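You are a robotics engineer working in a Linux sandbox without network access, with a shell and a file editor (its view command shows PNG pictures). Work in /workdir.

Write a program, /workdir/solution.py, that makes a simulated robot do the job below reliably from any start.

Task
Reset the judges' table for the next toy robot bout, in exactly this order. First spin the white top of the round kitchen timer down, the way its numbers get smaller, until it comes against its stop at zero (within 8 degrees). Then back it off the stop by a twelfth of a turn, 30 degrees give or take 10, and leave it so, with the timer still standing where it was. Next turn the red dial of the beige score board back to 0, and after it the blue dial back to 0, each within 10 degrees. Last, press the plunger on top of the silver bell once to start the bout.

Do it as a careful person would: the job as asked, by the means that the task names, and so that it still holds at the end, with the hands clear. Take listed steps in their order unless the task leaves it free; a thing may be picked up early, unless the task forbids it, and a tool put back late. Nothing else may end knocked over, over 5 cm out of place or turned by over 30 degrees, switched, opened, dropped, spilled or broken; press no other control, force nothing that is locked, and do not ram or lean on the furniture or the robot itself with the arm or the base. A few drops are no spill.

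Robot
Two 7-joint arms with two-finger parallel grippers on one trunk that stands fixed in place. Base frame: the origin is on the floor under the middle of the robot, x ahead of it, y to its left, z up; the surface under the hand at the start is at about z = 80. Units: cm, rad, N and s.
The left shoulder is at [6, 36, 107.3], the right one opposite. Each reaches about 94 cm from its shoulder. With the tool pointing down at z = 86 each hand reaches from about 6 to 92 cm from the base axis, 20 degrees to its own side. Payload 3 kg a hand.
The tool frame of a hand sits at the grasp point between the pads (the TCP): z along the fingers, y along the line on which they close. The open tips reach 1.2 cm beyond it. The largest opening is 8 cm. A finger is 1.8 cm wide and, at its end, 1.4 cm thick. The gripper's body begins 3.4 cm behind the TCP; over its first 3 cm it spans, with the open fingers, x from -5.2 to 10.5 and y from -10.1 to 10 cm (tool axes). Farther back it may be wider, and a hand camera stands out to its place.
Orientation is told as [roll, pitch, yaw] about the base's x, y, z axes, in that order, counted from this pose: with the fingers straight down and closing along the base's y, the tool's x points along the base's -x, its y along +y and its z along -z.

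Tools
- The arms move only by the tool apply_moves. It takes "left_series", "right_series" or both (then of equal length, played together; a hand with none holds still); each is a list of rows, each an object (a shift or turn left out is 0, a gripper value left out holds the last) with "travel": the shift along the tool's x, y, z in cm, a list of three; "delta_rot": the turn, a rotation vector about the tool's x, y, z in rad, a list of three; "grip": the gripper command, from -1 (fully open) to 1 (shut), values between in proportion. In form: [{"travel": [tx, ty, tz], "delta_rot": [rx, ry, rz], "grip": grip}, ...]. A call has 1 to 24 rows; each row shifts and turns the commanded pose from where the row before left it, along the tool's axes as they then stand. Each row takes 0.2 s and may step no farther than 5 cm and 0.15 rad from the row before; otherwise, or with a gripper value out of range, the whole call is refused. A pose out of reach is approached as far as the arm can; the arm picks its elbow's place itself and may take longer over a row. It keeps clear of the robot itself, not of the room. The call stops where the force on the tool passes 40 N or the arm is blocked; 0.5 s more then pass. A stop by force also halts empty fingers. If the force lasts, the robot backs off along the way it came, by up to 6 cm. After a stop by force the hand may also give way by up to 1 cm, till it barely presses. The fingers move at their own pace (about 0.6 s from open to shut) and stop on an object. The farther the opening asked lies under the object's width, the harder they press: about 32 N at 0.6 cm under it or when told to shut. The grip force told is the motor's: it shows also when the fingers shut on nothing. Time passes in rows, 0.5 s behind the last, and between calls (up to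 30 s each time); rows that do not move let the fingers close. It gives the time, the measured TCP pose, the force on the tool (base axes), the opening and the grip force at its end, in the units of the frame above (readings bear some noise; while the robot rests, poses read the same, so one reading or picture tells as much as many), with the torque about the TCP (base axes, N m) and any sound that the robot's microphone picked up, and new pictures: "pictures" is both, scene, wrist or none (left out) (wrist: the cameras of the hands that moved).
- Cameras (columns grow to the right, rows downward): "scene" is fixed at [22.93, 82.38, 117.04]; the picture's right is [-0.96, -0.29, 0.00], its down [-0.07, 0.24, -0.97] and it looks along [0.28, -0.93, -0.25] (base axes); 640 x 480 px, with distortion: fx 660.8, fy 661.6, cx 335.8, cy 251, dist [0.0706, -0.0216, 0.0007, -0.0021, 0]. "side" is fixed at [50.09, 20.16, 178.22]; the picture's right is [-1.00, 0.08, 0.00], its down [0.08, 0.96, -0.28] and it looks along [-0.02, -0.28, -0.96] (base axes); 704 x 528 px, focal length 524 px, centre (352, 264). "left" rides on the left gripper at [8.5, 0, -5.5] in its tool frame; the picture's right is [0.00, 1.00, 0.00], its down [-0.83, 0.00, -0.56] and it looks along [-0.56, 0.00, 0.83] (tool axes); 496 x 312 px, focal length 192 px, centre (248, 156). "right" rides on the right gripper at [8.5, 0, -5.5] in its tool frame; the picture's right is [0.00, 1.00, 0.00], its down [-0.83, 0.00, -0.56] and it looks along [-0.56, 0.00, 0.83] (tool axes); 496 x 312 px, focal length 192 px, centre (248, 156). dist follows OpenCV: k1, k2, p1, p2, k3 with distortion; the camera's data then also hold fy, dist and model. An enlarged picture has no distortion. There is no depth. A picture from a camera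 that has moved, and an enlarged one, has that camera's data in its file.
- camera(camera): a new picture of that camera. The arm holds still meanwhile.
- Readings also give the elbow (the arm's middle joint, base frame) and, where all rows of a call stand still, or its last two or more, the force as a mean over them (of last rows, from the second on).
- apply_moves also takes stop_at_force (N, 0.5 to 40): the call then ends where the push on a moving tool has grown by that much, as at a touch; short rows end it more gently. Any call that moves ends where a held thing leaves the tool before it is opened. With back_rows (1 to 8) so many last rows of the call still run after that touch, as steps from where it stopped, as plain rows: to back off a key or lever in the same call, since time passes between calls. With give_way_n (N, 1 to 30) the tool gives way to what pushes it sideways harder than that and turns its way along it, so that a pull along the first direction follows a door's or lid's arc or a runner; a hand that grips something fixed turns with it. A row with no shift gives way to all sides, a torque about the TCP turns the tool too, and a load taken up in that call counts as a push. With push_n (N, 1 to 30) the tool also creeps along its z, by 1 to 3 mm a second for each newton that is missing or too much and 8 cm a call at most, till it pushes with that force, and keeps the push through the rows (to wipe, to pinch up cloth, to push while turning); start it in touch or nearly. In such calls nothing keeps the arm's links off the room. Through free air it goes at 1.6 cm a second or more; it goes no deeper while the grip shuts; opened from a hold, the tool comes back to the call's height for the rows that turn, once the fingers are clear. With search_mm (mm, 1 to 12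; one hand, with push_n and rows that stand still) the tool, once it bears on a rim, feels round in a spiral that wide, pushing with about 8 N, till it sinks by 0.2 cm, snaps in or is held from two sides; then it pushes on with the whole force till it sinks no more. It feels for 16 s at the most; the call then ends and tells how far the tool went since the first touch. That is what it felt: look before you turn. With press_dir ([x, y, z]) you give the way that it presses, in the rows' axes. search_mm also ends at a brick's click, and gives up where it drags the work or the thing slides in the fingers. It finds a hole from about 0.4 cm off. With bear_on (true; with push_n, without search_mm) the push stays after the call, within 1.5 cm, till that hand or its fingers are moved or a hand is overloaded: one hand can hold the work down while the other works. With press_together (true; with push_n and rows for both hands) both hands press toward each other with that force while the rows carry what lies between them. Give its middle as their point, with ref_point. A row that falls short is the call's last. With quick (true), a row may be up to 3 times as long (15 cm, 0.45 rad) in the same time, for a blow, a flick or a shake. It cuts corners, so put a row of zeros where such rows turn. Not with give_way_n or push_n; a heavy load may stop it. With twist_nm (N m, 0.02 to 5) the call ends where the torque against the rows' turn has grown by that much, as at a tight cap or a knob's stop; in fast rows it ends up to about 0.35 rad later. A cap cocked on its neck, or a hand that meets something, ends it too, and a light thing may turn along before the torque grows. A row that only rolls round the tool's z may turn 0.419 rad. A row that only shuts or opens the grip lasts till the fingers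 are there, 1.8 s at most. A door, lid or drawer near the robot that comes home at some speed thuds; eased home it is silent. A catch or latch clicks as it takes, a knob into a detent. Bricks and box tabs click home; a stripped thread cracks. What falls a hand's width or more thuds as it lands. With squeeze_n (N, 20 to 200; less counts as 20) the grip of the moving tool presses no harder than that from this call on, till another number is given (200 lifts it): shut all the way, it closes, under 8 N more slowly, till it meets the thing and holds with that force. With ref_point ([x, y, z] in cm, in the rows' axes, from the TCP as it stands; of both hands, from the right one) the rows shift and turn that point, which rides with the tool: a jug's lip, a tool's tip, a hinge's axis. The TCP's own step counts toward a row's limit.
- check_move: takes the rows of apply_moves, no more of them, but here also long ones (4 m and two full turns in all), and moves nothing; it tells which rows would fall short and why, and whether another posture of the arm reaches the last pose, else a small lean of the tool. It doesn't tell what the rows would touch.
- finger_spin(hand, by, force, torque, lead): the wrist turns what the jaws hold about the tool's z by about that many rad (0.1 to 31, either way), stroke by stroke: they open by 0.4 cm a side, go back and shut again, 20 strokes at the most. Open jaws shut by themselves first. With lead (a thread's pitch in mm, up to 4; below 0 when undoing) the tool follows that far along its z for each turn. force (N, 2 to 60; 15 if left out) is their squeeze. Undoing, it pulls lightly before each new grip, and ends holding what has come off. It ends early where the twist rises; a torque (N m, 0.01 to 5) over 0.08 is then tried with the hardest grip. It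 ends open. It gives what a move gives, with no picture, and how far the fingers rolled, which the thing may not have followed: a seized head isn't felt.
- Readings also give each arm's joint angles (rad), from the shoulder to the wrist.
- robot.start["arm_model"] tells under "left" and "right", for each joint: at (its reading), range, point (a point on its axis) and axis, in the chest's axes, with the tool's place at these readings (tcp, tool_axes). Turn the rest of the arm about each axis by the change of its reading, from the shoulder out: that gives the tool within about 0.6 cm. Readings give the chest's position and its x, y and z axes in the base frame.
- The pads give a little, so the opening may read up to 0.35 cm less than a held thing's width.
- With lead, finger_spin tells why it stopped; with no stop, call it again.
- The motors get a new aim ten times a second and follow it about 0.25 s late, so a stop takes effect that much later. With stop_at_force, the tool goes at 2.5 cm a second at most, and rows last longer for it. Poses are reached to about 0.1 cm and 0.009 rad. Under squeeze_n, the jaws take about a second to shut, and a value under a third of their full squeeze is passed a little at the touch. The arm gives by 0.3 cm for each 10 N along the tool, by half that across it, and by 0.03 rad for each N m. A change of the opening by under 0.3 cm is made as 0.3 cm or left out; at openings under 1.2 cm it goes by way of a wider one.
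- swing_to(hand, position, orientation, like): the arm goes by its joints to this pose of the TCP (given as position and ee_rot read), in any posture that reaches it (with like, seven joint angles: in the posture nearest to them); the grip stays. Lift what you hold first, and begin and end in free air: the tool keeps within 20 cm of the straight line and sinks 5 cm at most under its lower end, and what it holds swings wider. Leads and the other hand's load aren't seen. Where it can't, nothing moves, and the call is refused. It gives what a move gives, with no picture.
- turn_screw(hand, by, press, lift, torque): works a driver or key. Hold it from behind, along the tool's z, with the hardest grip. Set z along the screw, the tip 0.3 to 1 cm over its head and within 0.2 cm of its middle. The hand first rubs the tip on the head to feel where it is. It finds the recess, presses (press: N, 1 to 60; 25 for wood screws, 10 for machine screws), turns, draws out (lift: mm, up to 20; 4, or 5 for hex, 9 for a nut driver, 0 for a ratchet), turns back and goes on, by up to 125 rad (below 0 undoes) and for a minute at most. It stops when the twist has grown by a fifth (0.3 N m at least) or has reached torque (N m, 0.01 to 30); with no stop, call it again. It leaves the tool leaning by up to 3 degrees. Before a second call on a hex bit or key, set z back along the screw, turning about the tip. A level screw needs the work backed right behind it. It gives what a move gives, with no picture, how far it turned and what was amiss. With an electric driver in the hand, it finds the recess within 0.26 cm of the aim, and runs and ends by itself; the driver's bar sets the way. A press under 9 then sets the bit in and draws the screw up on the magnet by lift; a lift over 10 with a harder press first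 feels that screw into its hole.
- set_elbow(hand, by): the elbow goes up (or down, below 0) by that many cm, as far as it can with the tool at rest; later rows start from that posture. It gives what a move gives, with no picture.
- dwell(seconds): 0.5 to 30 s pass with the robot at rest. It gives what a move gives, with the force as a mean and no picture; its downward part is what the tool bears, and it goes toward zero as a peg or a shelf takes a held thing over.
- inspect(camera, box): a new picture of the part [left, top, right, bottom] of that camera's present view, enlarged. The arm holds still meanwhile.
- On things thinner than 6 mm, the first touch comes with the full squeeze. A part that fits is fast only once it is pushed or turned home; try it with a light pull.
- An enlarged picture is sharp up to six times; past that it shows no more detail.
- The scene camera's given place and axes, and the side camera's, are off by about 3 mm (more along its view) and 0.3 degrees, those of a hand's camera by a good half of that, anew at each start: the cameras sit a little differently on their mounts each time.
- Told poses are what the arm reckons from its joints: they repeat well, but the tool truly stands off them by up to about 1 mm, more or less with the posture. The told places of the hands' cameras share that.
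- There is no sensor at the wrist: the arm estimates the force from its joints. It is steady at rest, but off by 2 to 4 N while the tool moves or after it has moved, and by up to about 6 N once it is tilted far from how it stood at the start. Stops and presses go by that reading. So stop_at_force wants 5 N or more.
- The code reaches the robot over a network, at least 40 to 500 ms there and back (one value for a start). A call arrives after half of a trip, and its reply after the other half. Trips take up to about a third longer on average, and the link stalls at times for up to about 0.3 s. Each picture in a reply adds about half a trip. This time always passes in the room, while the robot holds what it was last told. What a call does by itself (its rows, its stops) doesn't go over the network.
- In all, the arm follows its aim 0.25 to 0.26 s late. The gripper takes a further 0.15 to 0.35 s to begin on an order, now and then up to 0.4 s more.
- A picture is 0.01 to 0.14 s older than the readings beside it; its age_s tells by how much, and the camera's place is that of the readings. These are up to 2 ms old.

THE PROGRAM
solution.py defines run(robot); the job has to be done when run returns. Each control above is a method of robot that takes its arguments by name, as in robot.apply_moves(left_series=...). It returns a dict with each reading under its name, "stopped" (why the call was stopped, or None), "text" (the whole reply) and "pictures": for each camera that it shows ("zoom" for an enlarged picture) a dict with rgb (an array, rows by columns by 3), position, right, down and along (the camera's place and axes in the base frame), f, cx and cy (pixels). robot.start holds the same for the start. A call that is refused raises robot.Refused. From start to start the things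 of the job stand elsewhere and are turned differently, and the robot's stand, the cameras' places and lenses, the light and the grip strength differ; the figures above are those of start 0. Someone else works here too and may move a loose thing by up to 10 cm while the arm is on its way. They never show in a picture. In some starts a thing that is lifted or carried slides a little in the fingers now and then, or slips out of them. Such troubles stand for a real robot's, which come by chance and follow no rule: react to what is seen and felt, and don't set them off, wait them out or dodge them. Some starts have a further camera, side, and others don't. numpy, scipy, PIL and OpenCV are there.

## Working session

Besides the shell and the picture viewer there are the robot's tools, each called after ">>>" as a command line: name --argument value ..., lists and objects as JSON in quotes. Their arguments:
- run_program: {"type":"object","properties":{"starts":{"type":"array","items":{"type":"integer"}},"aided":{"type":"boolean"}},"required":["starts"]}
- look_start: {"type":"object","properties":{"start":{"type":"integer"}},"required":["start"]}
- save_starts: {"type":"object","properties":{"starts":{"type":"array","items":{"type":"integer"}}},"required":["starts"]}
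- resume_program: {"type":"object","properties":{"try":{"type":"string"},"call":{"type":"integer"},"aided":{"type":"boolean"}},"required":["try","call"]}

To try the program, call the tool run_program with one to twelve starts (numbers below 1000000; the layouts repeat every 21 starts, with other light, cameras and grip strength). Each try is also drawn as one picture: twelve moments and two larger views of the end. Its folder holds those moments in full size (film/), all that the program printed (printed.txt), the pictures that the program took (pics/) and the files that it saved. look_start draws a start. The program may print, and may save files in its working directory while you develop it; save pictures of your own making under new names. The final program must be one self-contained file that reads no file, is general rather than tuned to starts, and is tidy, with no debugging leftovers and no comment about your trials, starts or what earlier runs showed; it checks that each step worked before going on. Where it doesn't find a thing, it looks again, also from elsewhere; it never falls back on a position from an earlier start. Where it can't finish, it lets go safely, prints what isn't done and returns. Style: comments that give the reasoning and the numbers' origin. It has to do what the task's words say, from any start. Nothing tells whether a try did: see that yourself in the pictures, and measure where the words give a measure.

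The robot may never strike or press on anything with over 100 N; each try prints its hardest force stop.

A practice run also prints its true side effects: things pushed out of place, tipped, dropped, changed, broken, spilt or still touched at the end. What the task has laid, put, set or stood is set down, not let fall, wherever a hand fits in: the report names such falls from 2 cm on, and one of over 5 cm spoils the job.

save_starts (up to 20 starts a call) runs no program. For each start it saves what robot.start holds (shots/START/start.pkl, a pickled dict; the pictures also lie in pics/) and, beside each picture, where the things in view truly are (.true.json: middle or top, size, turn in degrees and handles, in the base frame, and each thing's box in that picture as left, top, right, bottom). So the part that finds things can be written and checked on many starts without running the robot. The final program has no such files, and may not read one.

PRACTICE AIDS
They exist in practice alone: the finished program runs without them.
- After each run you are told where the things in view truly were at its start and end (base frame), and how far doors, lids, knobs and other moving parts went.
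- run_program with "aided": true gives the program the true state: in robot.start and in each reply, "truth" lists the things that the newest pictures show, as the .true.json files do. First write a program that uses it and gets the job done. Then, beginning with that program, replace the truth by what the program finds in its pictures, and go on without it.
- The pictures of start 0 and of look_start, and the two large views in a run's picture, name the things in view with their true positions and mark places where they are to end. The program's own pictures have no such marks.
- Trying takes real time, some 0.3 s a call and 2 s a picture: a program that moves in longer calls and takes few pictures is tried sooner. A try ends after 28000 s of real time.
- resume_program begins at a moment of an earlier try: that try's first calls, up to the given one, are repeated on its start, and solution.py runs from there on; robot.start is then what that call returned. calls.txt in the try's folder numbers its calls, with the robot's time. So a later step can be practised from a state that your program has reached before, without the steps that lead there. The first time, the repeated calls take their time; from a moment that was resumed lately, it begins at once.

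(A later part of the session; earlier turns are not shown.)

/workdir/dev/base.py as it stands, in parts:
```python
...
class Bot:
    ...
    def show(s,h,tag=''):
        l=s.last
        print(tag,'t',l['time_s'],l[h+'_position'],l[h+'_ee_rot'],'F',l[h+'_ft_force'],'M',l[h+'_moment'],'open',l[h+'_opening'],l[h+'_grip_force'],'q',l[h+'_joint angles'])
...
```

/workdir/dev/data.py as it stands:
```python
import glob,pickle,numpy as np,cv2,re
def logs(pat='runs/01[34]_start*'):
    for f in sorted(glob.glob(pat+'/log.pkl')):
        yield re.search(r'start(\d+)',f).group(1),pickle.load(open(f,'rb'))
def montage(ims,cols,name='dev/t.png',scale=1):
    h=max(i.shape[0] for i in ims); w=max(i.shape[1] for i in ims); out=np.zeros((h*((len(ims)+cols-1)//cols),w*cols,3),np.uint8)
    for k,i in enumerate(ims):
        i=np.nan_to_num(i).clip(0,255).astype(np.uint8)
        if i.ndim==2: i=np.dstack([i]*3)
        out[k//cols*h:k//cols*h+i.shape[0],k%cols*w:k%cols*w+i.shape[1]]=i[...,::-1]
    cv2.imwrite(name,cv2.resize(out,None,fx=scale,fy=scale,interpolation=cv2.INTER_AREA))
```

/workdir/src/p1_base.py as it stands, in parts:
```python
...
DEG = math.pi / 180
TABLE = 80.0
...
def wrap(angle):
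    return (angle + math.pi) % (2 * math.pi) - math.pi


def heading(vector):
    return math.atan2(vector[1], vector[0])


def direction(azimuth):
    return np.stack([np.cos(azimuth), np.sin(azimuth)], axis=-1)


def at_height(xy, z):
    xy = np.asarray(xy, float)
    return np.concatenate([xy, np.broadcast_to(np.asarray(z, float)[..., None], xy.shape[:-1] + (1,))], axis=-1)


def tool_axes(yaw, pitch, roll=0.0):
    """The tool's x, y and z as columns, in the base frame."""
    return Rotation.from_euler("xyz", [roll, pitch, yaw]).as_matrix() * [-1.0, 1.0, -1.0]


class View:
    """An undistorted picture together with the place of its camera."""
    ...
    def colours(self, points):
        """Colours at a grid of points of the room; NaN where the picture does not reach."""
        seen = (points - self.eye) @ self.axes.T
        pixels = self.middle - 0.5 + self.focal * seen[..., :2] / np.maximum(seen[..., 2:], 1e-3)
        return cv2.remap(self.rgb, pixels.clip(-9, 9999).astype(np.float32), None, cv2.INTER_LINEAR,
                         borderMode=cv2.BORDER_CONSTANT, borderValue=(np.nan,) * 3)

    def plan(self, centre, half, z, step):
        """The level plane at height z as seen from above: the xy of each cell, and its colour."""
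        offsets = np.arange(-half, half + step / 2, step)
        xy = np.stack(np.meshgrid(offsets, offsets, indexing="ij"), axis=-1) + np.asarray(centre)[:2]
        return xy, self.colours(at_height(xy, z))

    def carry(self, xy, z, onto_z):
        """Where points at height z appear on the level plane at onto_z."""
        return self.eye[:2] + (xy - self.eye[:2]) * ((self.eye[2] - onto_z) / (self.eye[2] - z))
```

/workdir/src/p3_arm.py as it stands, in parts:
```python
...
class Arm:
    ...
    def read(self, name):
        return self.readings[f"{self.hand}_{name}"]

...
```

View /workdir/dev/t.png

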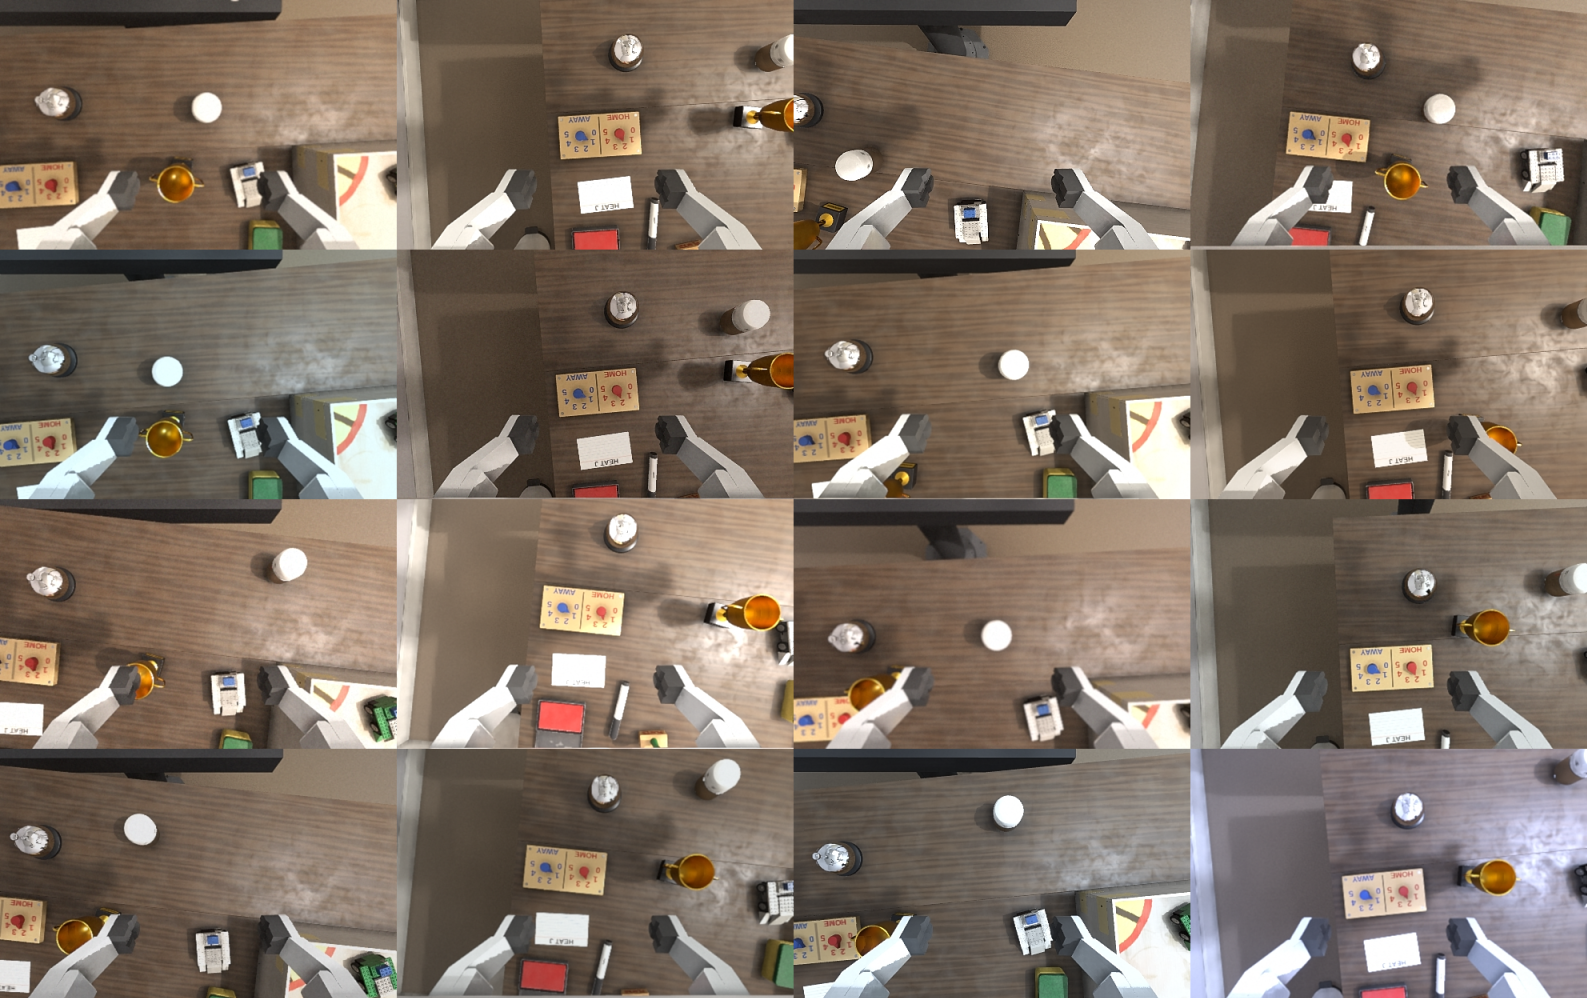

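```bash
cd /workdir; cat > src/p2_vision.py <<'E'

# ---------------------------------------------------------------------------------------------
# Seeing
# ---------------------------------------------------------------------------------------------
# Colours are judged as shares of a pixel's sum, so that light and shadow do not matter.

def total(rgb):
    return rgb.sum(axis=-1) + 15.0      # the 15 keeps the grain of black pixels from counting


def whiteness(rgb):
    return np.log(rgb.min(axis=-1) + 10.0)


def redness(rgb):
    return (rgb[..., 0] - rgb[..., 1] - np.maximum(rgb[..., 1] - rgb[..., 2], 0)) / total(rgb)


def blueness(rgb):
    return (rgb[..., 2] - rgb[..., 0]) / total(rgb)


def goldness(rgb):
    return (np.minimum(rgb[..., 0], 1.3 * rgb[..., 1]) - rgb[..., 2]) / total(rgb)


# A round thing: what makes it stand out, by how much at least, and its outline as (radius, z)
# pairs, the first of which is the plane in which it is looked for. Sizes are from close pictures.
Round = namedtuple("Round", "name feature contrast profile")
TIMER = Round("timer", whiteness, 0.12, [(3.1, TABLE + 5.0), (3.1, TABLE + 3.4), (2.4, TABLE + 5.95)])
BELL = Round("bell", whiteness, 0.12, [(2.9, TABLE + 3.5)])
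TROPHY = Round("trophy", goldness, 0.1, [(3.15, TABLE + 10.5), (2.9, TABLE + 7.5)])
RED = Round("red dial", redness, 0.15, [(1.15, TABLE + 2.2), (1.15, TABLE + 1.3)])
BLUE = Round("blue dial", blueness, 0.15, [(1.15, TABLE + 2.2), (1.15, TABLE + 1.3)])


def spots(view, thing, centre, half, count=4):
    """Likely places of a round thing, best first: where it stands out against most sides."""
    radius, z = thing.profile[0]
    step = radius / 6
    xy, rgb = view.plan(centre, half + 2 * radius, z, step)
    values = thing.feature(cv2.blur(rgb, (3, 3)))
    steps = []
    for way in direction(np.arange(0, 360, 22.5) * DEG) * radius / step:
        inner, outer = (np.roll(values, np.round(-k * way).astype(int), (0, 1)) for k in (0.6, 1.45))
        steps.append(np.nan_to_num(inner - outer))
    score = cv2.blur(np.percentile(steps, 25, axis=0), (3, 3))
    score[np.abs(xy - np.asarray(centre)[:2]).max(axis=-1) > half] = 0
    peaks = (score == ndimage.maximum_filter(score, 13)) & (score > thing.contrast)
    return list(xy[peaks][np.argsort(-score[peaks])][:count])


def fit_outline(view, thing, centre):
    """Fits the thing's silhouette to the edges near centre.

    Returns the centre, how much larger than the model the outline is, and the share of the
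    outline that lies on an edge.
    """
    radii, heights = np.array(thing.profile).T
    radii = radii * (view.eye[2] - heights[0]) / (view.eye[2] - heights)
    normals = direction(np.arange(0, 360, 5) * DEG)
    design = np.c_[normals, np.ones(len(normals))]
    size = radii[0]
    for reach in (0.4 * size, 0.25 * size, 0.12 * size):
        # Seen on one level plane each circle of the profile stays a circle; the silhouette is
        # made of whichever of them reaches farthest in a direction.
        circles = np.array([view.carry(centre, z, heights[0]) for z in heights])
        farthest = np.argmax(normals @ circles.T + radii, axis=1)
        offsets = np.arange(-reach, reach, 0.02)
        xy = circles[farthest, None] + (radii[farthest, None] + offsets)[..., None] * normals[:, None]
        values = thing.feature(view.colours(at_height(xy, heights[0])))
        fall = np.nan_to_num(-ndimage.gaussian_filter1d(values, 3, axis=1, order=1, mode="nearest"))
        edges = offsets[fall.argmax(axis=1)]
        # A step of 1 smoothed over 3 samples falls by 0.13 a sample; blur takes some of that.
        sharp = fall.max(axis=1) > 0.06 * thing.contrast
        if sharp.mean() < 0.3:
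            return centre, 0.0, 0.0
        weights = sharp * 1.0
        for scale in np.geomspace(reach, 0.06, 8):
            fit = np.linalg.lstsq(design * weights[:, None], edges * weights, rcond=None)[0]
            misfit = edges - design @ fit
            weights = sharp / (1 + (misfit / scale) ** 2)
        centre = centre + fit[:2]
    return centre, fit[2], np.mean(sharp & (np.abs(misfit) < 0.04 * size))


def busyness(view, centre, z):
    """Fine detail within 2 cm of a point, relative to the brightness there."""
    grey = view.plan(centre, 1.5, z, 0.04)[1].mean(axis=-1)
    detail = cv2.GaussianBlur(grey, (0, 0), 1.5) - cv2.GaussianBlur(grey, (0, 0), 6)
    return np.abs(detail).mean() / grey.mean()

E
cat > dev/ev.py <<'E'
import sys; sys.path.insert(0,'dev')
from data import *
exec(open('src/p1_base.py').read()+open('src/p2_vision.py').read()+open('src/p3_arm.py').read())
np.set_printoptions(precision=2,suppress=True,linewidth=200)
def gains(log,cam):
    e=[e for e in log if e['tag']==('surveyL' if cam=='left' else 'surveyR')][0]
    im=e['pic']['rgb'].astype(float); px=np.vstack([im[265:285,95:110].reshape(-1,3),im[265:285,386:401].reshape(-1,3)])
    m=np.median(px,0); return m.mean()/m, m
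def views(tags,pat='runs/01[34]_start*'):
    for n,log in logs(pat):
        for e in log:
            if e['tag'] in tags:
                v=View(e['pic']); v.rgb*=gains(log,e['cam'])[0].astype(np.float32); yield n,e,v
def true(e,th):
    t=e['truth']; k={'timer':('dial','pivot'),'bell':('bout bell','centre'),'trophy':('trophy cup','centre'),'red dial':('red score dial','pivot'),'blue dial':('blue score dial','pivot')}[th.name]
    return np.array(t[k[0]][k[1]][:2]) if k[0] in t else np.array([0,0.])
E
cat > dev/t.py <<'E'
exec(open('dev/ev.py').read())
for n,log in logs(): print(n,gains(log,'left')[1],gains(log,'right')[1],end=' | ')
print()
for tag,ths in (('surveyL',[TIMER]),('surveyR',[BELL,TROPHY,RED,BLUE])):
  for th in ths:
    print(tag,th.name,end=': ')
    for n,e,v in views([tag]):
        s=spots(v,th,v.eye,32,8); d=[np.linalg.norm(x-true(e,th)) for x in s]
        print(f"{n}:{np.argmin(d) if d else -1}/{len(d)}({min(d+[99]):.1f})",end=' ')
    print()
rng=np.random.default_rng(0)
for tag,th in (('timer far',TIMER),('ring',TIMER),('timer hover',TIMER),('bell far',BELL),('bell',BELL),('bell hover',BELL),('trophy far',TROPHY),('trophy',TROPHY),('red',RED),('blue',BLUE)):
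    out=[]
    for n,e,v in views([tag]):
        T=true(e,th); c,dr,share=fit_outline(v,th,T+rng.normal(size=2)*0.1*th.profile[0][0])
        u=T-v.eye[:2]; u/=np.linalg.norm(u)
        out.append([(c-T)@u,(c-T)@[-u[1],u[0]],dr,share,busyness(v,c,th.profile[0][1])*10])
    out=np.array(out); print(f'{tag:12}','mean',out.mean(0),'sd',out.std(0),'min',out.min(0),'max',out.max(0))
E
python dev/t.py
```

```text
26 [160.5 158.  153.5] [239. 247. 250.] | 32 [164.  161.  161.5] [151.  149.  149.5] | 41 [200.5 199.5 202. ] [234.  231.5 232.5] | 0 [252. 247. 237.] [228.  222.5 212.5] | 11 [146. 140. 135.] [192.5 187.5 180.5] | 13 [145.  159.5 166. ] [163.5 155.  148. ] | 16 [162.5 155.  144. ] [169.  161.5 152. ] | 17 [155. 146. 139.] [214.  210.5 205. ] | 18 [154. 144. 140.] [217.  222.5 223.5] | 3 [121. 118. 117.] [188.  190.5 189.5] | 5 [135.  131.  126.5] [212.5 214.  214. ] | 6 [193.5 200.  197. ] [232. 230. 227.] | 9 [141. 150. 158.] [252. 254. 254.] | 
surveyL timer: 26:-1/0(99.0) 32:-1/0(99.0) 41:-1/0(99.0) 0:-1/0(99.0) 11:-1/0(99.0) 13:-1/0(99.0) 16:-1/0(99.0) 17:-1/0(99.0) 18:-1/0(99.0) 3:-1/0(99.0) 5:-1/0(99.0) 6:-1/0(99.0) 9:-1/0(99.0) 
surveyR bell: 26:-1/0(99.0) 32:-1/0(99.0) 41:-1/0(99.0) 0:-1/0(99.0) 11:-1/0(99.0) 13:-1/0(99.0) 16:-1/0(99.0) 17:-1/0(99.0) 18:-1/0(99.0) 3:-1/0(99.0) 5:-1/0(99.0) 6:-1/0(99.0) 9:-1/0(99.0) 
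surveyR trophy: 26:-1/0(99.0) 32:-1/0(99.0) 41:-1/0(99.0) 0:-1/0(99.0) 11:-1/0(99.0) 13:-1/0(99.0) 16:-1/0(99.0) 17:-1/0(99.0) 18:-1/0(99.0) 3:-1/0(99.0) 5:-1/0(99.0) 6:-1/0(99.0) 9:-1/0(99.0) 
surveyR red dial: 26:-1/0(99.0) 32:-1/0(99.0) 41:-1/0(99.0) 0:-1/0(99.0) 11:-1/0(99.0) 13:-1/0(99.0) 16:-1/0(99.0) 17:-1/0(99.0) 18:-1/0(99.0) 3:-1/0(99.0) 5:-1/0(99.0) 6:-1/0(99.0) 9:-1/0(99.0) 
surveyR blue dial: 26:-1/0(99.0) 32:-1/0(99.0) 41:-1/0(99.0) 0:-1/0(99.0) 11:-1/0(99.0) 13:-1/0(99.0) 16:-1/0(99.0) 17:-1/0(99.0) 18:-1/0(99.0) 3:-1/0(99.0) 5:-1/0(99.0) 6:-1/0(99.0) 9:-1/0(99.0) 
timer far    mean [0.2  0.06 0.07 1.   0.01] sd [0.17 0.15 0.02 0.   0.01] min [-0.2  -0.2   0.04  1.    0.  ] max [0.54 0.26 0.1  1.   0.04]
ring         mean [ 0.18 -0.06  0.11  0.98  0.06] sd [0.2  0.09 0.02 0.03 0.03] min [-0.28 -0.29  0.06  0.85  0.01] max [0.59 0.08 0.15 1.   0.15]
timer hover  mean [ 0.1  -0.07  0.09  0.99  0.06] sd [0.18 0.06 0.02 0.02 0.03] min [-0.22 -0.17  0.06  0.92  0.01] max [0.34 0.02 0.12 1.   0.11]
bell far     mean [-0.15  0.2   0.06  0.79  0.64] sd [0.16 0.15 0.03 0.04 0.11] min [-0.36  0.01  0.01  0.72  0.47] max [0.15 0.48 0.13 0.86 0.86]
bell         mean [-0.03 -0.12 -0.02  0.81  1.  ] sd [0.16 0.19 0.03 0.02 0.17] min [-0.28 -0.49 -0.07  0.75  0.68] max [0.33 0.16 0.04 0.83 1.22]
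bell hover   mean [-0.47 -0.16 -0.    0.78  0.89] sd [0.16 0.1  0.05 0.04 0.12] min [-0.81 -0.35 -0.08  0.72  0.64] max [-0.24 -0.04  0.09  0.86  1.05]
trophy far   mean [-0.51  0.07  0.04  0.57   nan] sd [0.75 0.14 0.09 0.3   nan] min [-2.56 -0.12 -0.15  0.     nan] max [0.3  0.4  0.26 0.89  nan]
trophy       mean [ 0.06 -0.13  0.02  0.81  0.55] sd [0.12 0.11 0.07 0.05 0.04] min [-0.14 -0.34 -0.12  0.75  0.47] max [0.28 0.08 0.14 0.9  0.59]
red          mean [ 0.05  0.02 -0.08  0.83  0.49] sd [0.15 0.19 0.01 0.06 0.03] min [-0.33 -0.34 -0.09  0.64  0.4 ] max [ 0.38  0.44 -0.04  0.89  0.54]
blue         mean [-0.08 -0.   -0.02  0.85  0.46] sd [0.15 0.19 0.01 0.01 0.02] min [-0.49 -0.42 -0.04  0.83  0.39] max [0.22 0.33 0.01 0.86 0.5 ]
```

```bash
cd /workdir; sed -i 's/values = thing.feature(cv2.blur(rgb, (3, 3)))/values = thing.feature(cv2.GaussianBlur(rgb, (3, 3), 0))/' src/p2_vision.py; python dev/t.py 2>/dev/null | sed -n 2,6p; cat > dev/t2.py <<'E'
exec(open('dev/ev.py').read())
# mean picture of the ring views in a frame facing the camera: vertical plane through the axis, and unwrapped strips
ims=[];strips=[]
TIMER=Round("timer", whiteness, 0.12, [(3.2, TABLE + 5.0), (3.2, TABLE + 3.4), (2.5, TABLE + 6.1)])
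out=[]
for n,e,v in views(['ring']):
    T=true(e,TIMER); c,dr,share=fit_outline(v,TIMER,T); u=T-v.eye[:2]; u/=np.linalg.norm(u)
    out.append([(c-T)@u,(c-T)@[-u[1],u[0]],dr,share])
    az=heading(v.eye[:2]-c)+np.arange(-75,75,0.4)*DEG; z=np.arange(85.3,82,-0.025)
    P=at_height(np.broadcast_to(c+3.2*direction(az),(len(z),len(az),2)),z[:,None])
    if n in('0','5','18','17','9','3','11'): strips.append(v.colours(P))
out=np.array(out); print(out.mean(0),out.std(0),out.min(0))
montage(strips,4)
E
python dev/t2.py
```

```text
surveyL timer: 26:0/5(0.4) 32:0/3(0.2) 41:0/6(0.2) 0:1/7(0.2) 11:0/2(0.2) 13:0/6(0.2) 16:1/8(0.7) 17:1/4(0.2) 18:1/4(0.3) 3:0/4(0.4) 5:0/5(0.4) 6:1/7(0.1) 9:0/7(0.3) 
surveyR bell: 26:0/7(0.3) 32:0/5(0.1) 41:0/6(0.5) 0:0/4(0.1) 11:0/6(0.4) 13:0/5(0.4) 16:0/4(0.3) 17:0/1(0.2) 18:0/4(0.3) 3:0/8(0.8) 5:0/6(0.5) 6:0/7(0.6) 9:0/3(0.5) 
surveyR trophy: 26:0/1(0.4) 32:0/1(0.4) 41:0/1(0.5) 0:-1/0(99.0) 11:0/1(0.3) 13:-1/0(99.0) 16:-1/0(99.0) 17:0/1(0.7) 18:0/1(0.3) 3:0/1(0.9) 5:0/1(1.1) 6:-1/0(99.0) 9:0/1(0.5) 
surveyR red dial: 26:0/1(0.1) 32:0/1(0.0) 41:0/1(0.1) 0:0/1(0.2) 11:0/1(0.3) 13:0/1(0.0) 16:0/1(0.3) 17:0/1(0.0) 18:0/1(0.2) 3:0/1(0.3) 5:0/1(0.5) 6:0/1(0.7) 9:0/1(0.1) 
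surveyR blue dial: 26:0/1(0.4) 32:0/1(0.1) 41:0/1(0.2) 0:0/1(0.2) 11:0/1(0.3) 13:0/1(0.0) 16:0/1(0.2) 17:0/1(0.3) 18:0/1(0.1) 3:0/1(0.0) 5:0/1(0.5) 6:0/1(0.5) 9:0/1(0.0) 
[ 0.07 -0.06 -0.05  0.98] [0.2  0.09 0.02 0.02] [-0.38 -0.3  -0.09  0.9 ]
```

View /workdir/dev/t.png

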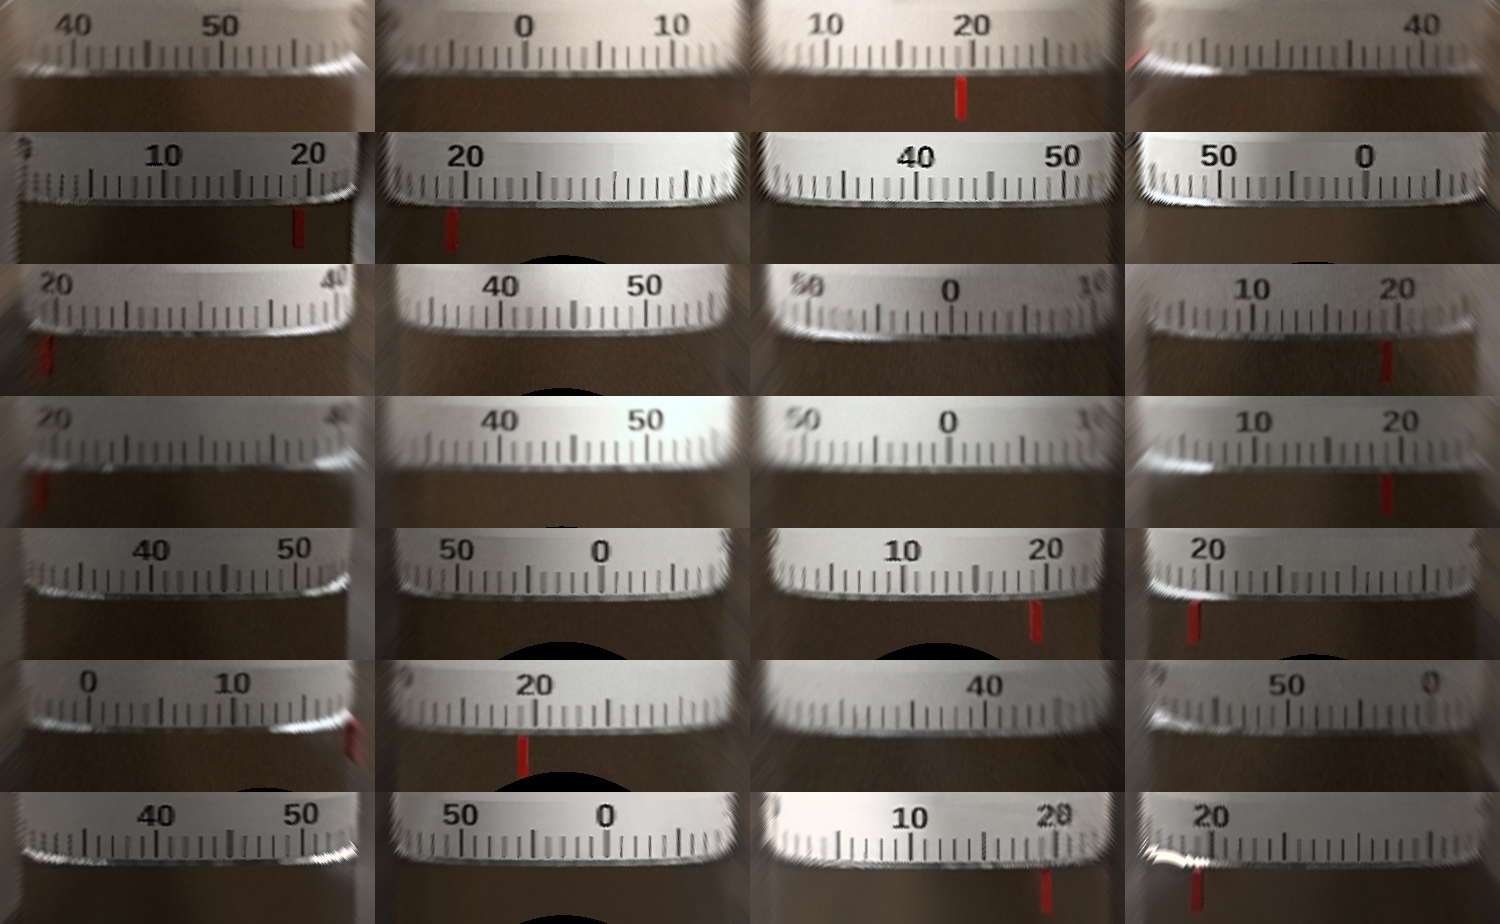

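```bash
cd /workdir; python - <<'E'
s=open('src/p2_vision.py').read()
s=s.replace('[(3.1, TABLE + 5.0), (3.1, TABLE + 3.4), (2.4, TABLE + 5.95)]','[(3.15, TABLE + 5.0), (3.15, TABLE + 3.45), (2.5, TABLE + 6.1)]')
s=s.replace('[(2.9, TABLE + 3.5)]','[(3.0, TABLE + 2.9)]')
s=s.replace('(1.15, TABLE + 2.2), (1.15, TABLE + 1.3)','(1.1, TABLE + 2.2), (1.1, TABLE + 1.3)')
s+='''
def read_scale(view, centre):
    """Azimuths of the timer's red mark and of its number 0; None for what this side does not show."""
    step = 0.5 * DEG
    aside = np.arange(-66 * DEG, 66 * DEG, step)
    azimuths = heading(view.eye[:2] - centre) + aside

    def unrolled(low, high):
        heights = TABLE + np.arange(low, high, 0.025)
        ring = centre + TIMER.profile[0][0] * direction(azimuths)
        return np.nan_to_num(view.colours(at_height(np.tile(ring, (len(heights), 1, 1)), heights[:, None])))

    # The mark is a red line on the brown base, just under the seam.
    red = ndimage.gaussian_filter1d(redness(unrolled(2.6, 3.2)).mean(axis=0), 2)
    peak = red.argmax()
    mark = azimuths[peak] if red[peak] - np.median(red) > 0.12 and abs(aside[peak]) < 56 * DEG else None

    # The numbers stand above the ticks, 60 degrees apart. All but 0 have two digits, so the 0
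    # is known by its width: its ink spreads by 2.3 degrees, that of the others by 4.3.
    grey = unrolled(4.45, 4.9).mean(axis=-1)
    ink = (1 - grey / (ndimage.grey_closing(grey, size=(1, 25)) + 1)).mean(axis=0)
    ink = np.maximum(ink - np.median(ink) - 0.02, 0)
    broad = ndimage.gaussian_filter1d(ink, 8)
    zero = None
    for peak in np.flatnonzero((broad == ndimage.maximum_filter1d(broad, 61)) & (broad > 0.03)):
        weights = ink * (np.abs(aside - aside[peak]) < 12 * DEG)
        middle = np.average(aside, weights=weights)
        spread = math.sqrt(np.average((aside - middle) ** 2, weights=weights))
        DBG.append((middle/DEG,spread/DEG,broad[peak]))
        if abs(middle) < 52 * DEG and 1.5 * DEG < spread < 3.3 * DEG:
            zero = azimuths[0] - aside[0] + middle
    return mark, zero


def strongest_azimuth(values, azimuths, width):
    """Middle of the highest hump of values round a circle, and how far it stands above the rest."""
    values = np.nan_to_num(values - np.nanmedian(values))
    peak = ndimage.gaussian_filter1d(values, 2, mode="wrap").argmax()
    aside = wrap(azimuths - azimuths[peak])
    weights = np.maximum(values - values[peak] / 3, 0) * (np.abs(aside) < width)
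    return azimuths[peak] + (aside @ weights) / (weights.sum() + 1e-9), values[peak]


def read_pointer(view, dial, centre):
    """Azimuth of a score dial's pointer, or None: it lies between the knob and the printed digits."""
    azimuths = np.arange(0, 360, 2) * DEG
    xy = centre + np.linspace(1.5, 1.9, 9)[:, None, None] * direction(azimuths)
    azimuth, strength = strongest_azimuth(dial.feature(view.colours(at_height(xy, TABLE + PZ))).mean(axis=0),
                                          azimuths, 25 * DEG)
    return azimuth if strength > dial.contrast else None


def read_handles(view, centre):
    """Azimuth of the line through the trophy's two handles, or None."""
    azimuths = np.arange(0, 360, 2) * DEG
    xy = centre + np.linspace(4.3, 4.9, 7)[:, None, None] * direction(azimuths)
    gold = goldness(view.colours(at_height(xy, TABLE + 8.5))).mean(axis=0)
    gold = ndimage.maximum_filter1d(gold, 3, mode="wrap")
    azimuth, strength = strongest_azimuth(np.minimum(gold, np.roll(gold, 90)), azimuths, 15 * DEG)
    DBG.append(strength)
    return azimuth if strength > TROPHY.contrast / 2 else None


# One measurement of a thing's place: xy as found at height z, from a camera at eye on a tool with these axes.
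Sighting = namedtuple("Sighting", "xy z eye axes")


def reconcile(sightings):
    """Finds the camera's mounting error from sightings of one thing with the hand turned differently.

    A camera that sits off its told place shifts what it sees by an amount that turns with the
    hand. Returns the thing's xy, that error in tool axes and the largest disagreement left.
    """
    rows = []
    for sighting in sightings:
        slope = (sighting.xy - sighting.eye[:2]) / (sighting.z - sighting.eye[2])
        rows.append(np.c_[np.eye(2), -np.c_[np.eye(2), -slope] @ sighting.axes])
    design, seen = np.vstack(rows), np.concatenate([sighting.xy for sighting in sightings])
    # A sighting is good to about 0.04 and the mount to about 0.2: the ratio holds the error small.
    prior = np.c_[np.zeros((3, 2)), 0.2 * np.eye(3)]
    fit = np.linalg.lstsq(np.vstack([design, prior]), np.r_[seen, 0, 0, 0], rcond=None)[0]
    return fit[:2], fit[2:], np.abs(design @ fit - seen).max()

'''
open('src/p2_vision.py','w').write(s)
s=open('dev/ev.py').read()
s=s.replace("v.rgb*=gains(log,e['cam'])[0].astype(np.float32); ","")
s+='''
DBG=[]; PZ=1.7
def axes(e):
    r,p,y=e['state'][e['cam']+'_ee_rot']; return tool_axes(y,p,r)
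'''
open('dev/ev.py','w').write(s)
E
cat > dev/t2.py <<'E'
exec(open('dev/ev.py').read())
Z=[];N=[];H=[];PT=[]
for n,log in logs():
    o=f'{n:>3} '
    ring=[e for e in log if e['tag']=='ring']
    if ring:
        S=[];ms=[];zs=[]
        for e in ring:
            v=View(e['pic']); T=true(e,TIMER); c=fit_outline(v,TIMER,T)[0]; S.append(Sighting(c,85,v.eye,axes(e)))
            DBG.clear(); m,z=read_scale(v,c); yaw=e['truth']['kitchen timer']['yaw']*DEG; now=e['truth']['dial']['now']*DEG
            for a,sp,b in DBG:
                if abs(a)<52:
                    d=wrap(heading(v.eye[:2]-c)+a*DEG-(yaw-math.pi/2-now)); (Z if abs(d)<10*DEG else N).append((sp,b,wrap(d*6)/6/DEG))
            if m is not None: ms.append(round(wrap(m-yaw+math.pi/2)/DEG,1))
            if z is not None: zs.append(round(wrap(z-yaw+math.pi/2+now)/DEG,1))
        c,t,res=reconcile(S); e=[e for e in log if e['tag']=='timer hover'][0]; v=View(e['pic'],axes(e)@t)
        o+=f'timer {c-T} t {t} res {res:.2f} hover {fit_outline(v,TIMER,T)[0]-T} m {np.array(ms)} z {np.array(zs)}'
    for th,tag,d0 in ((RED,'red',80),(BLUE,'blue',40)):
        S=[]
        for e in [e for e in log if e['tag']==tag]:
            v=View(e['pic']); T=true(e,th); c=fit_outline(v,th,T)[0]; S.append(Sighting(c,82,v.eye,axes(e)))
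            up=(e['truth']['bout bell']['yaw']+90)*DEG
            PT.append(wrap(read_pointer(v,th,c)-up-(100-d0)*DEG)/DEG)
        c,t,res=reconcile(S); o+=f' {tag} {c-T}'
    for e in log:
        v=View(e['pic'],axes(e)@t)
        if e['tag'] in('bell','bell hover'): T=true(e,BELL); o+=f' b{fit_outline(v,BELL,T)[0]-T}'
        if e['tag'] in('trophy','trophy far'):
            T=true(e,TROPHY); c,dr,sh=fit_outline(v,TROPHY,T); DBG.clear()
            if sh>0.6:
                h=read_handles(v,c); H.append((e['tag']=='trophy',*(c-T),99 if h is None else wrap(2*(h-e['truth']['trophy cup']['yaw']*DEG))/2/DEG,DBG[0]))
    print(o)
for A in (Z,N): A=np.array(A); print(len(A),A.min(0),A.max(0))
print(np.array(PT).reshape(-1,4).T); print(np.array(H).T)
E
python dev/t2.py; python dev/t.py 2>/dev/null| tail -n +2 | cut -c1-230
```

```text
 26  red [-0.04  0.  ] blue [-0.07  0.2 ]
 32 timer [ 0.02 -0.03] t [0.1  0.02 0.08] res 0.04 hover [ 0.12 -0.06] m [ 0.5 -0.3] z [-0.5] red [-0.    0.24] blue [-0.01  0.06] b[-0.04 -0.03] b[-0.   -0.06]
 41 timer [-0.02 -0.08] t [0.09 0.06 0.08] res 0.03 hover [ 0.07 -0.12] m [-0.2] z [-2.2  0.4] red [0.01 0.05] blue [0.11 0.08] b[-0.03 -0.13] b[-0.   -0.11]
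  0 timer [-0.07  0.04] t [0.1  0.03 0.26] res 0.02 hover [0.03 0.03] m [0.5] z [-0.2] red [0.04 0.13] blue [0.08 0.06] b[-0.01 -0.06] b[ 0.02 -0.08]
 11 timer [-0.02 -0.12] t [-0.06  0.02  0.18] res 0.04 hover [ 0.08 -0.1 ] m [-0.1 -1. ] z [-0.8] red [-0.07 -0.01] blue [-0.03  0.02] b[-0.06 -0.09] b[ 0.01 -0.08]
 13 timer [ 0.07 -0.05] t [-0.02  0.11  0.  ] res 0.02 hover [ 0.14 -0.1 ] m [0.1] z [-0.5] red [ 0.11 -0.03] blue [ 0.1  -0.06] b[-0.02 -0.16] b[-0.   -0.12]
 16 timer [-0.02  0.07] t [-0.29  0.15 -0.04] res 0.03 hover [0.06 0.04] m [0.1] z [0.4] red [-0.01  0.07] blue [-0.05  0.02] b[-0.09 -0.07] b[-0.07 -0.08]
 17 timer [0.03 0.03] t [-0.11  0.05  0.09] res 0.04 hover [0.03 0.03] m [-0.3] z [0.] red [-0.04  0.1 ] blue [0.04 0.15] b[-0.08 -0.04] b[-0.04 -0.06]
 18 timer [ 0.16 -0.02] t [0.07 0.03 0.07] res 0.02 hover [ 0.22 -0.06] m [0.8] z [0.1] red [-0.01  0.15] blue [-0.06  0.02] b[ 0.11 -0.08] b[ 0.11 -0.07]
  3 timer [-0.    0.03] t [-0.12 -0.01 -0.07] res 0.02 hover [ 0.   -0.02] m [-0.8  0.2] z [-0.9] red [0.04 0.03] blue [0.06 0.13] b[ 0.01 -0.02] b[ 0.09 -0.  ]
  5 timer [ 0.02 -0.04] t [-0.16  0.11  0.08] res 0.02 hover [0.05 0.01] m [-0.3] z [ 0.4 -1.2] red [-0.13 -0.07] blue [-0.05  0.04] b[-0.14 -0.16] b[-0.13 -0.2 ]
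  6  red [-0.03 -0.02] blue [-0.04  0.09]
  9 timer [-0.06 -0.04] t [-0.17  0.08  0.13] res 0.04 hover [-0.01 -0.09] m [-0.3 -0.9] z [-1.2] red [-0.02  0.07] blue [-0.04  0.05] b[-0.04 -0.01] b[-0.01  0.01]
13 [ 2.21  0.19 -2.19] [2.36 0.29 0.45]
54 [ 3.98  0.2  -1.73] [4.87 0.41 1.45]
[[-1.18 -1.56 -0.59 -0.53 -0.92 -0.78 -1.26 -0.71 -1.26 -0.31 -1.11 -1.1  -1.36]
 [-0.91 -1.08 -0.26 -0.5  -0.83 -0.7  -1.11 -0.77 -1.02 -0.33 -0.94 -0.96 -1.19]
 [-1.43 -1.47 -1.12 -0.8  -1.33 -1.18 -1.42 -0.91 -1.37 -0.86 -1.35 -1.41 -1.74]
 [-1.49 -1.34 -1.1  -0.75 -1.05 -1.16 -1.46 -1.06 -1.3  -0.74 -1.4  -1.62 -1.38]]
[[ 0.    0.    1.    0.    1.    1.    0.    1.    1.    1.    1.    0.    1.    0.    1.    0.    1.    0.    1.  ]
 [-0.04  0.38  0.02  0.03  0.06  0.02  0.07  0.11  0.14 -0.04 -0.01  0.11  0.13 -0.03  0.05 -0.15 -0.08  0.04  0.03]
 [-0.36  0.19  0.03 -0.06 -0.05  0.04  0.07  0.08 -0.07  0.05  0.13  0.2  -0.01 -0.17  0.07 -0.42 -0.09 -0.12  0.21]
 [ 0.68  0.33 -0.1  -0.37 -0.2   0.32 -0.05 -0.74 -0.43 -1.2  -0.35  2.04 -0.85  2.24  0.29 -0.03 -0.39  1.17 -0.34]
 [ 0.36  0.22  0.2   0.26  0.21  0.19  0.2   0.17  0.2   0.15  0.16  0.3   0.14  0.26  0.15  0.35  0.2   0.33  0.2 ]]
surveyL timer: 26:0/5(0.3) 32:0/3(0.3) 41:0/7(0.1) 0:0/8(0.1) 11:0/2(0.2) 13:0/6(0.3) 16:1/8(0.3) 17:1/5(0.3) 18:1/6(0.3) 3:0/4(0.4) 5:0/5(0.2) 6:1/7(0.3) 9:0/6(0.5) 
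surveyR bell: 26:0/6(0.3) 32:0/4(0.1) 41:0/6(0.4) 0:0/4(0.1) 11:0/6(0.1) 13:0/5(0.1) 16:0/5(0.4) 17:0/3(0.5) 18:0/4(0.3) 3:0/8(0.6) 5:0/6(0.3) 6:0/8(0.8) 9:0/2(0.2) 
surveyR trophy: 26:0/1(0.4) 32:0/1(0.4) 41:0/1(0.5) 0:-1/0(99.0) 11:0/1(0.3) 13:-1/0(99.0) 16:-1/0(99.0) 17:0/1(0.2) 18:0/1(0.3) 3:0/1(0.9) 5:0/1(1.1) 6:-1/0(99.0) 9:0/1(0.5) 
surveyR red dial: 26:0/1(0.1) 32:0/1(0.1) 41:0/1(0.1) 0:0/1(0.2) 11:0/1(0.3) 13:0/1(0.1) 16:0/1(0.3) 17:0/1(0.0) 18:0/1(0.3) 3:0/1(0.3) 5:0/1(0.5) 6:0/1(0.8) 9:0/1(0.1) 
surveyR blue dial: 26:0/1(0.3) 32:0/1(0.1) 41:0/1(0.1) 0:0/1(0.2) 11:0/1(0.3) 13:0/1(0.1) 16:0/1(0.3) 17:0/1(0.3) 18:0/1(0.2) 3:0/1(0.1) 5:0/1(0.5) 6:0/1(0.6) 9:0/1(0.0) 
timer far    mean [0.16 0.06 0.01 1.   0.01] sd [0.15 0.15 0.02 0.   0.01] min [-0.2  -0.2  -0.02  1.    0.  ] max [0.42 0.26 0.03 1.   0.04]
ring         mean [ 0.03 -0.06 -0.01  0.97  0.06] sd [0.2  0.09 0.02 0.02 0.03] min [-0.43 -0.3  -0.05  0.88  0.01] max [0.43 0.08 0.03 1.   0.15]
timer hover  mean [ 0.09 -0.07  0.04  0.99  0.06] sd [0.18 0.06 0.02 0.02 0.03] min [-0.22 -0.17  0.01  0.92  0.01] max [0.33 0.01 0.07 1.   0.11]
bell far     mean [0.14 0.21 0.01 0.79 0.63] sd [0.17 0.16 0.03 0.05 0.11] min [-0.16  0.02 -0.04  0.74  0.47] max [0.4  0.49 0.07 0.88 0.85]
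bell         mean [-0.03 -0.12 -0.03  0.81  1.  ] sd [0.17 0.19 0.04 0.02 0.17] min [-0.29 -0.51 -0.08  0.75  0.68] max [0.34 0.17 0.03 0.83 1.23]
bell hover   mean [-0.15 -0.17  0.01  0.79  0.9 ] sd [0.17 0.11 0.05 0.04 0.12] min [-0.51 -0.37 -0.07  0.74  0.64] max [ 0.06 -0.04  0.1   0.83  1.05]
trophy far   mean [-0.5   0.08  0.04  0.57   nan] sd [0.75 0.14 0.09 0.31  nan] min [-2.57 -0.12 -0.15  0.     nan] max [0.32 0.4  0.23 0.92  nan]
trophy       mean [ 0.06 -0.12  0.03  0.79  0.55] sd [0.13 0.11 0.08 0.03 0.04] min [-0.14 -0.35 -0.11  0.75  0.47] max [0.27 0.08 0.15 0.86 0.59]
red          mean [ 0.06  0.02 -0.04  0.81  0.49] sd [0.16 0.19 0.01 0.03 0.03] min [-0.33 -0.34 -0.05  0.75  0.4 ] max [ 0.39  0.43 -0.01  0.86  0.53]
blue         mean [-0.08 -0.    0.02  0.85  0.46] sd [0.15 0.19 0.01 0.01 0.03] min [-0.48 -0.42  0.01  0.83  0.39] max [0.22 0.33 0.05 0.88 0.51]
```

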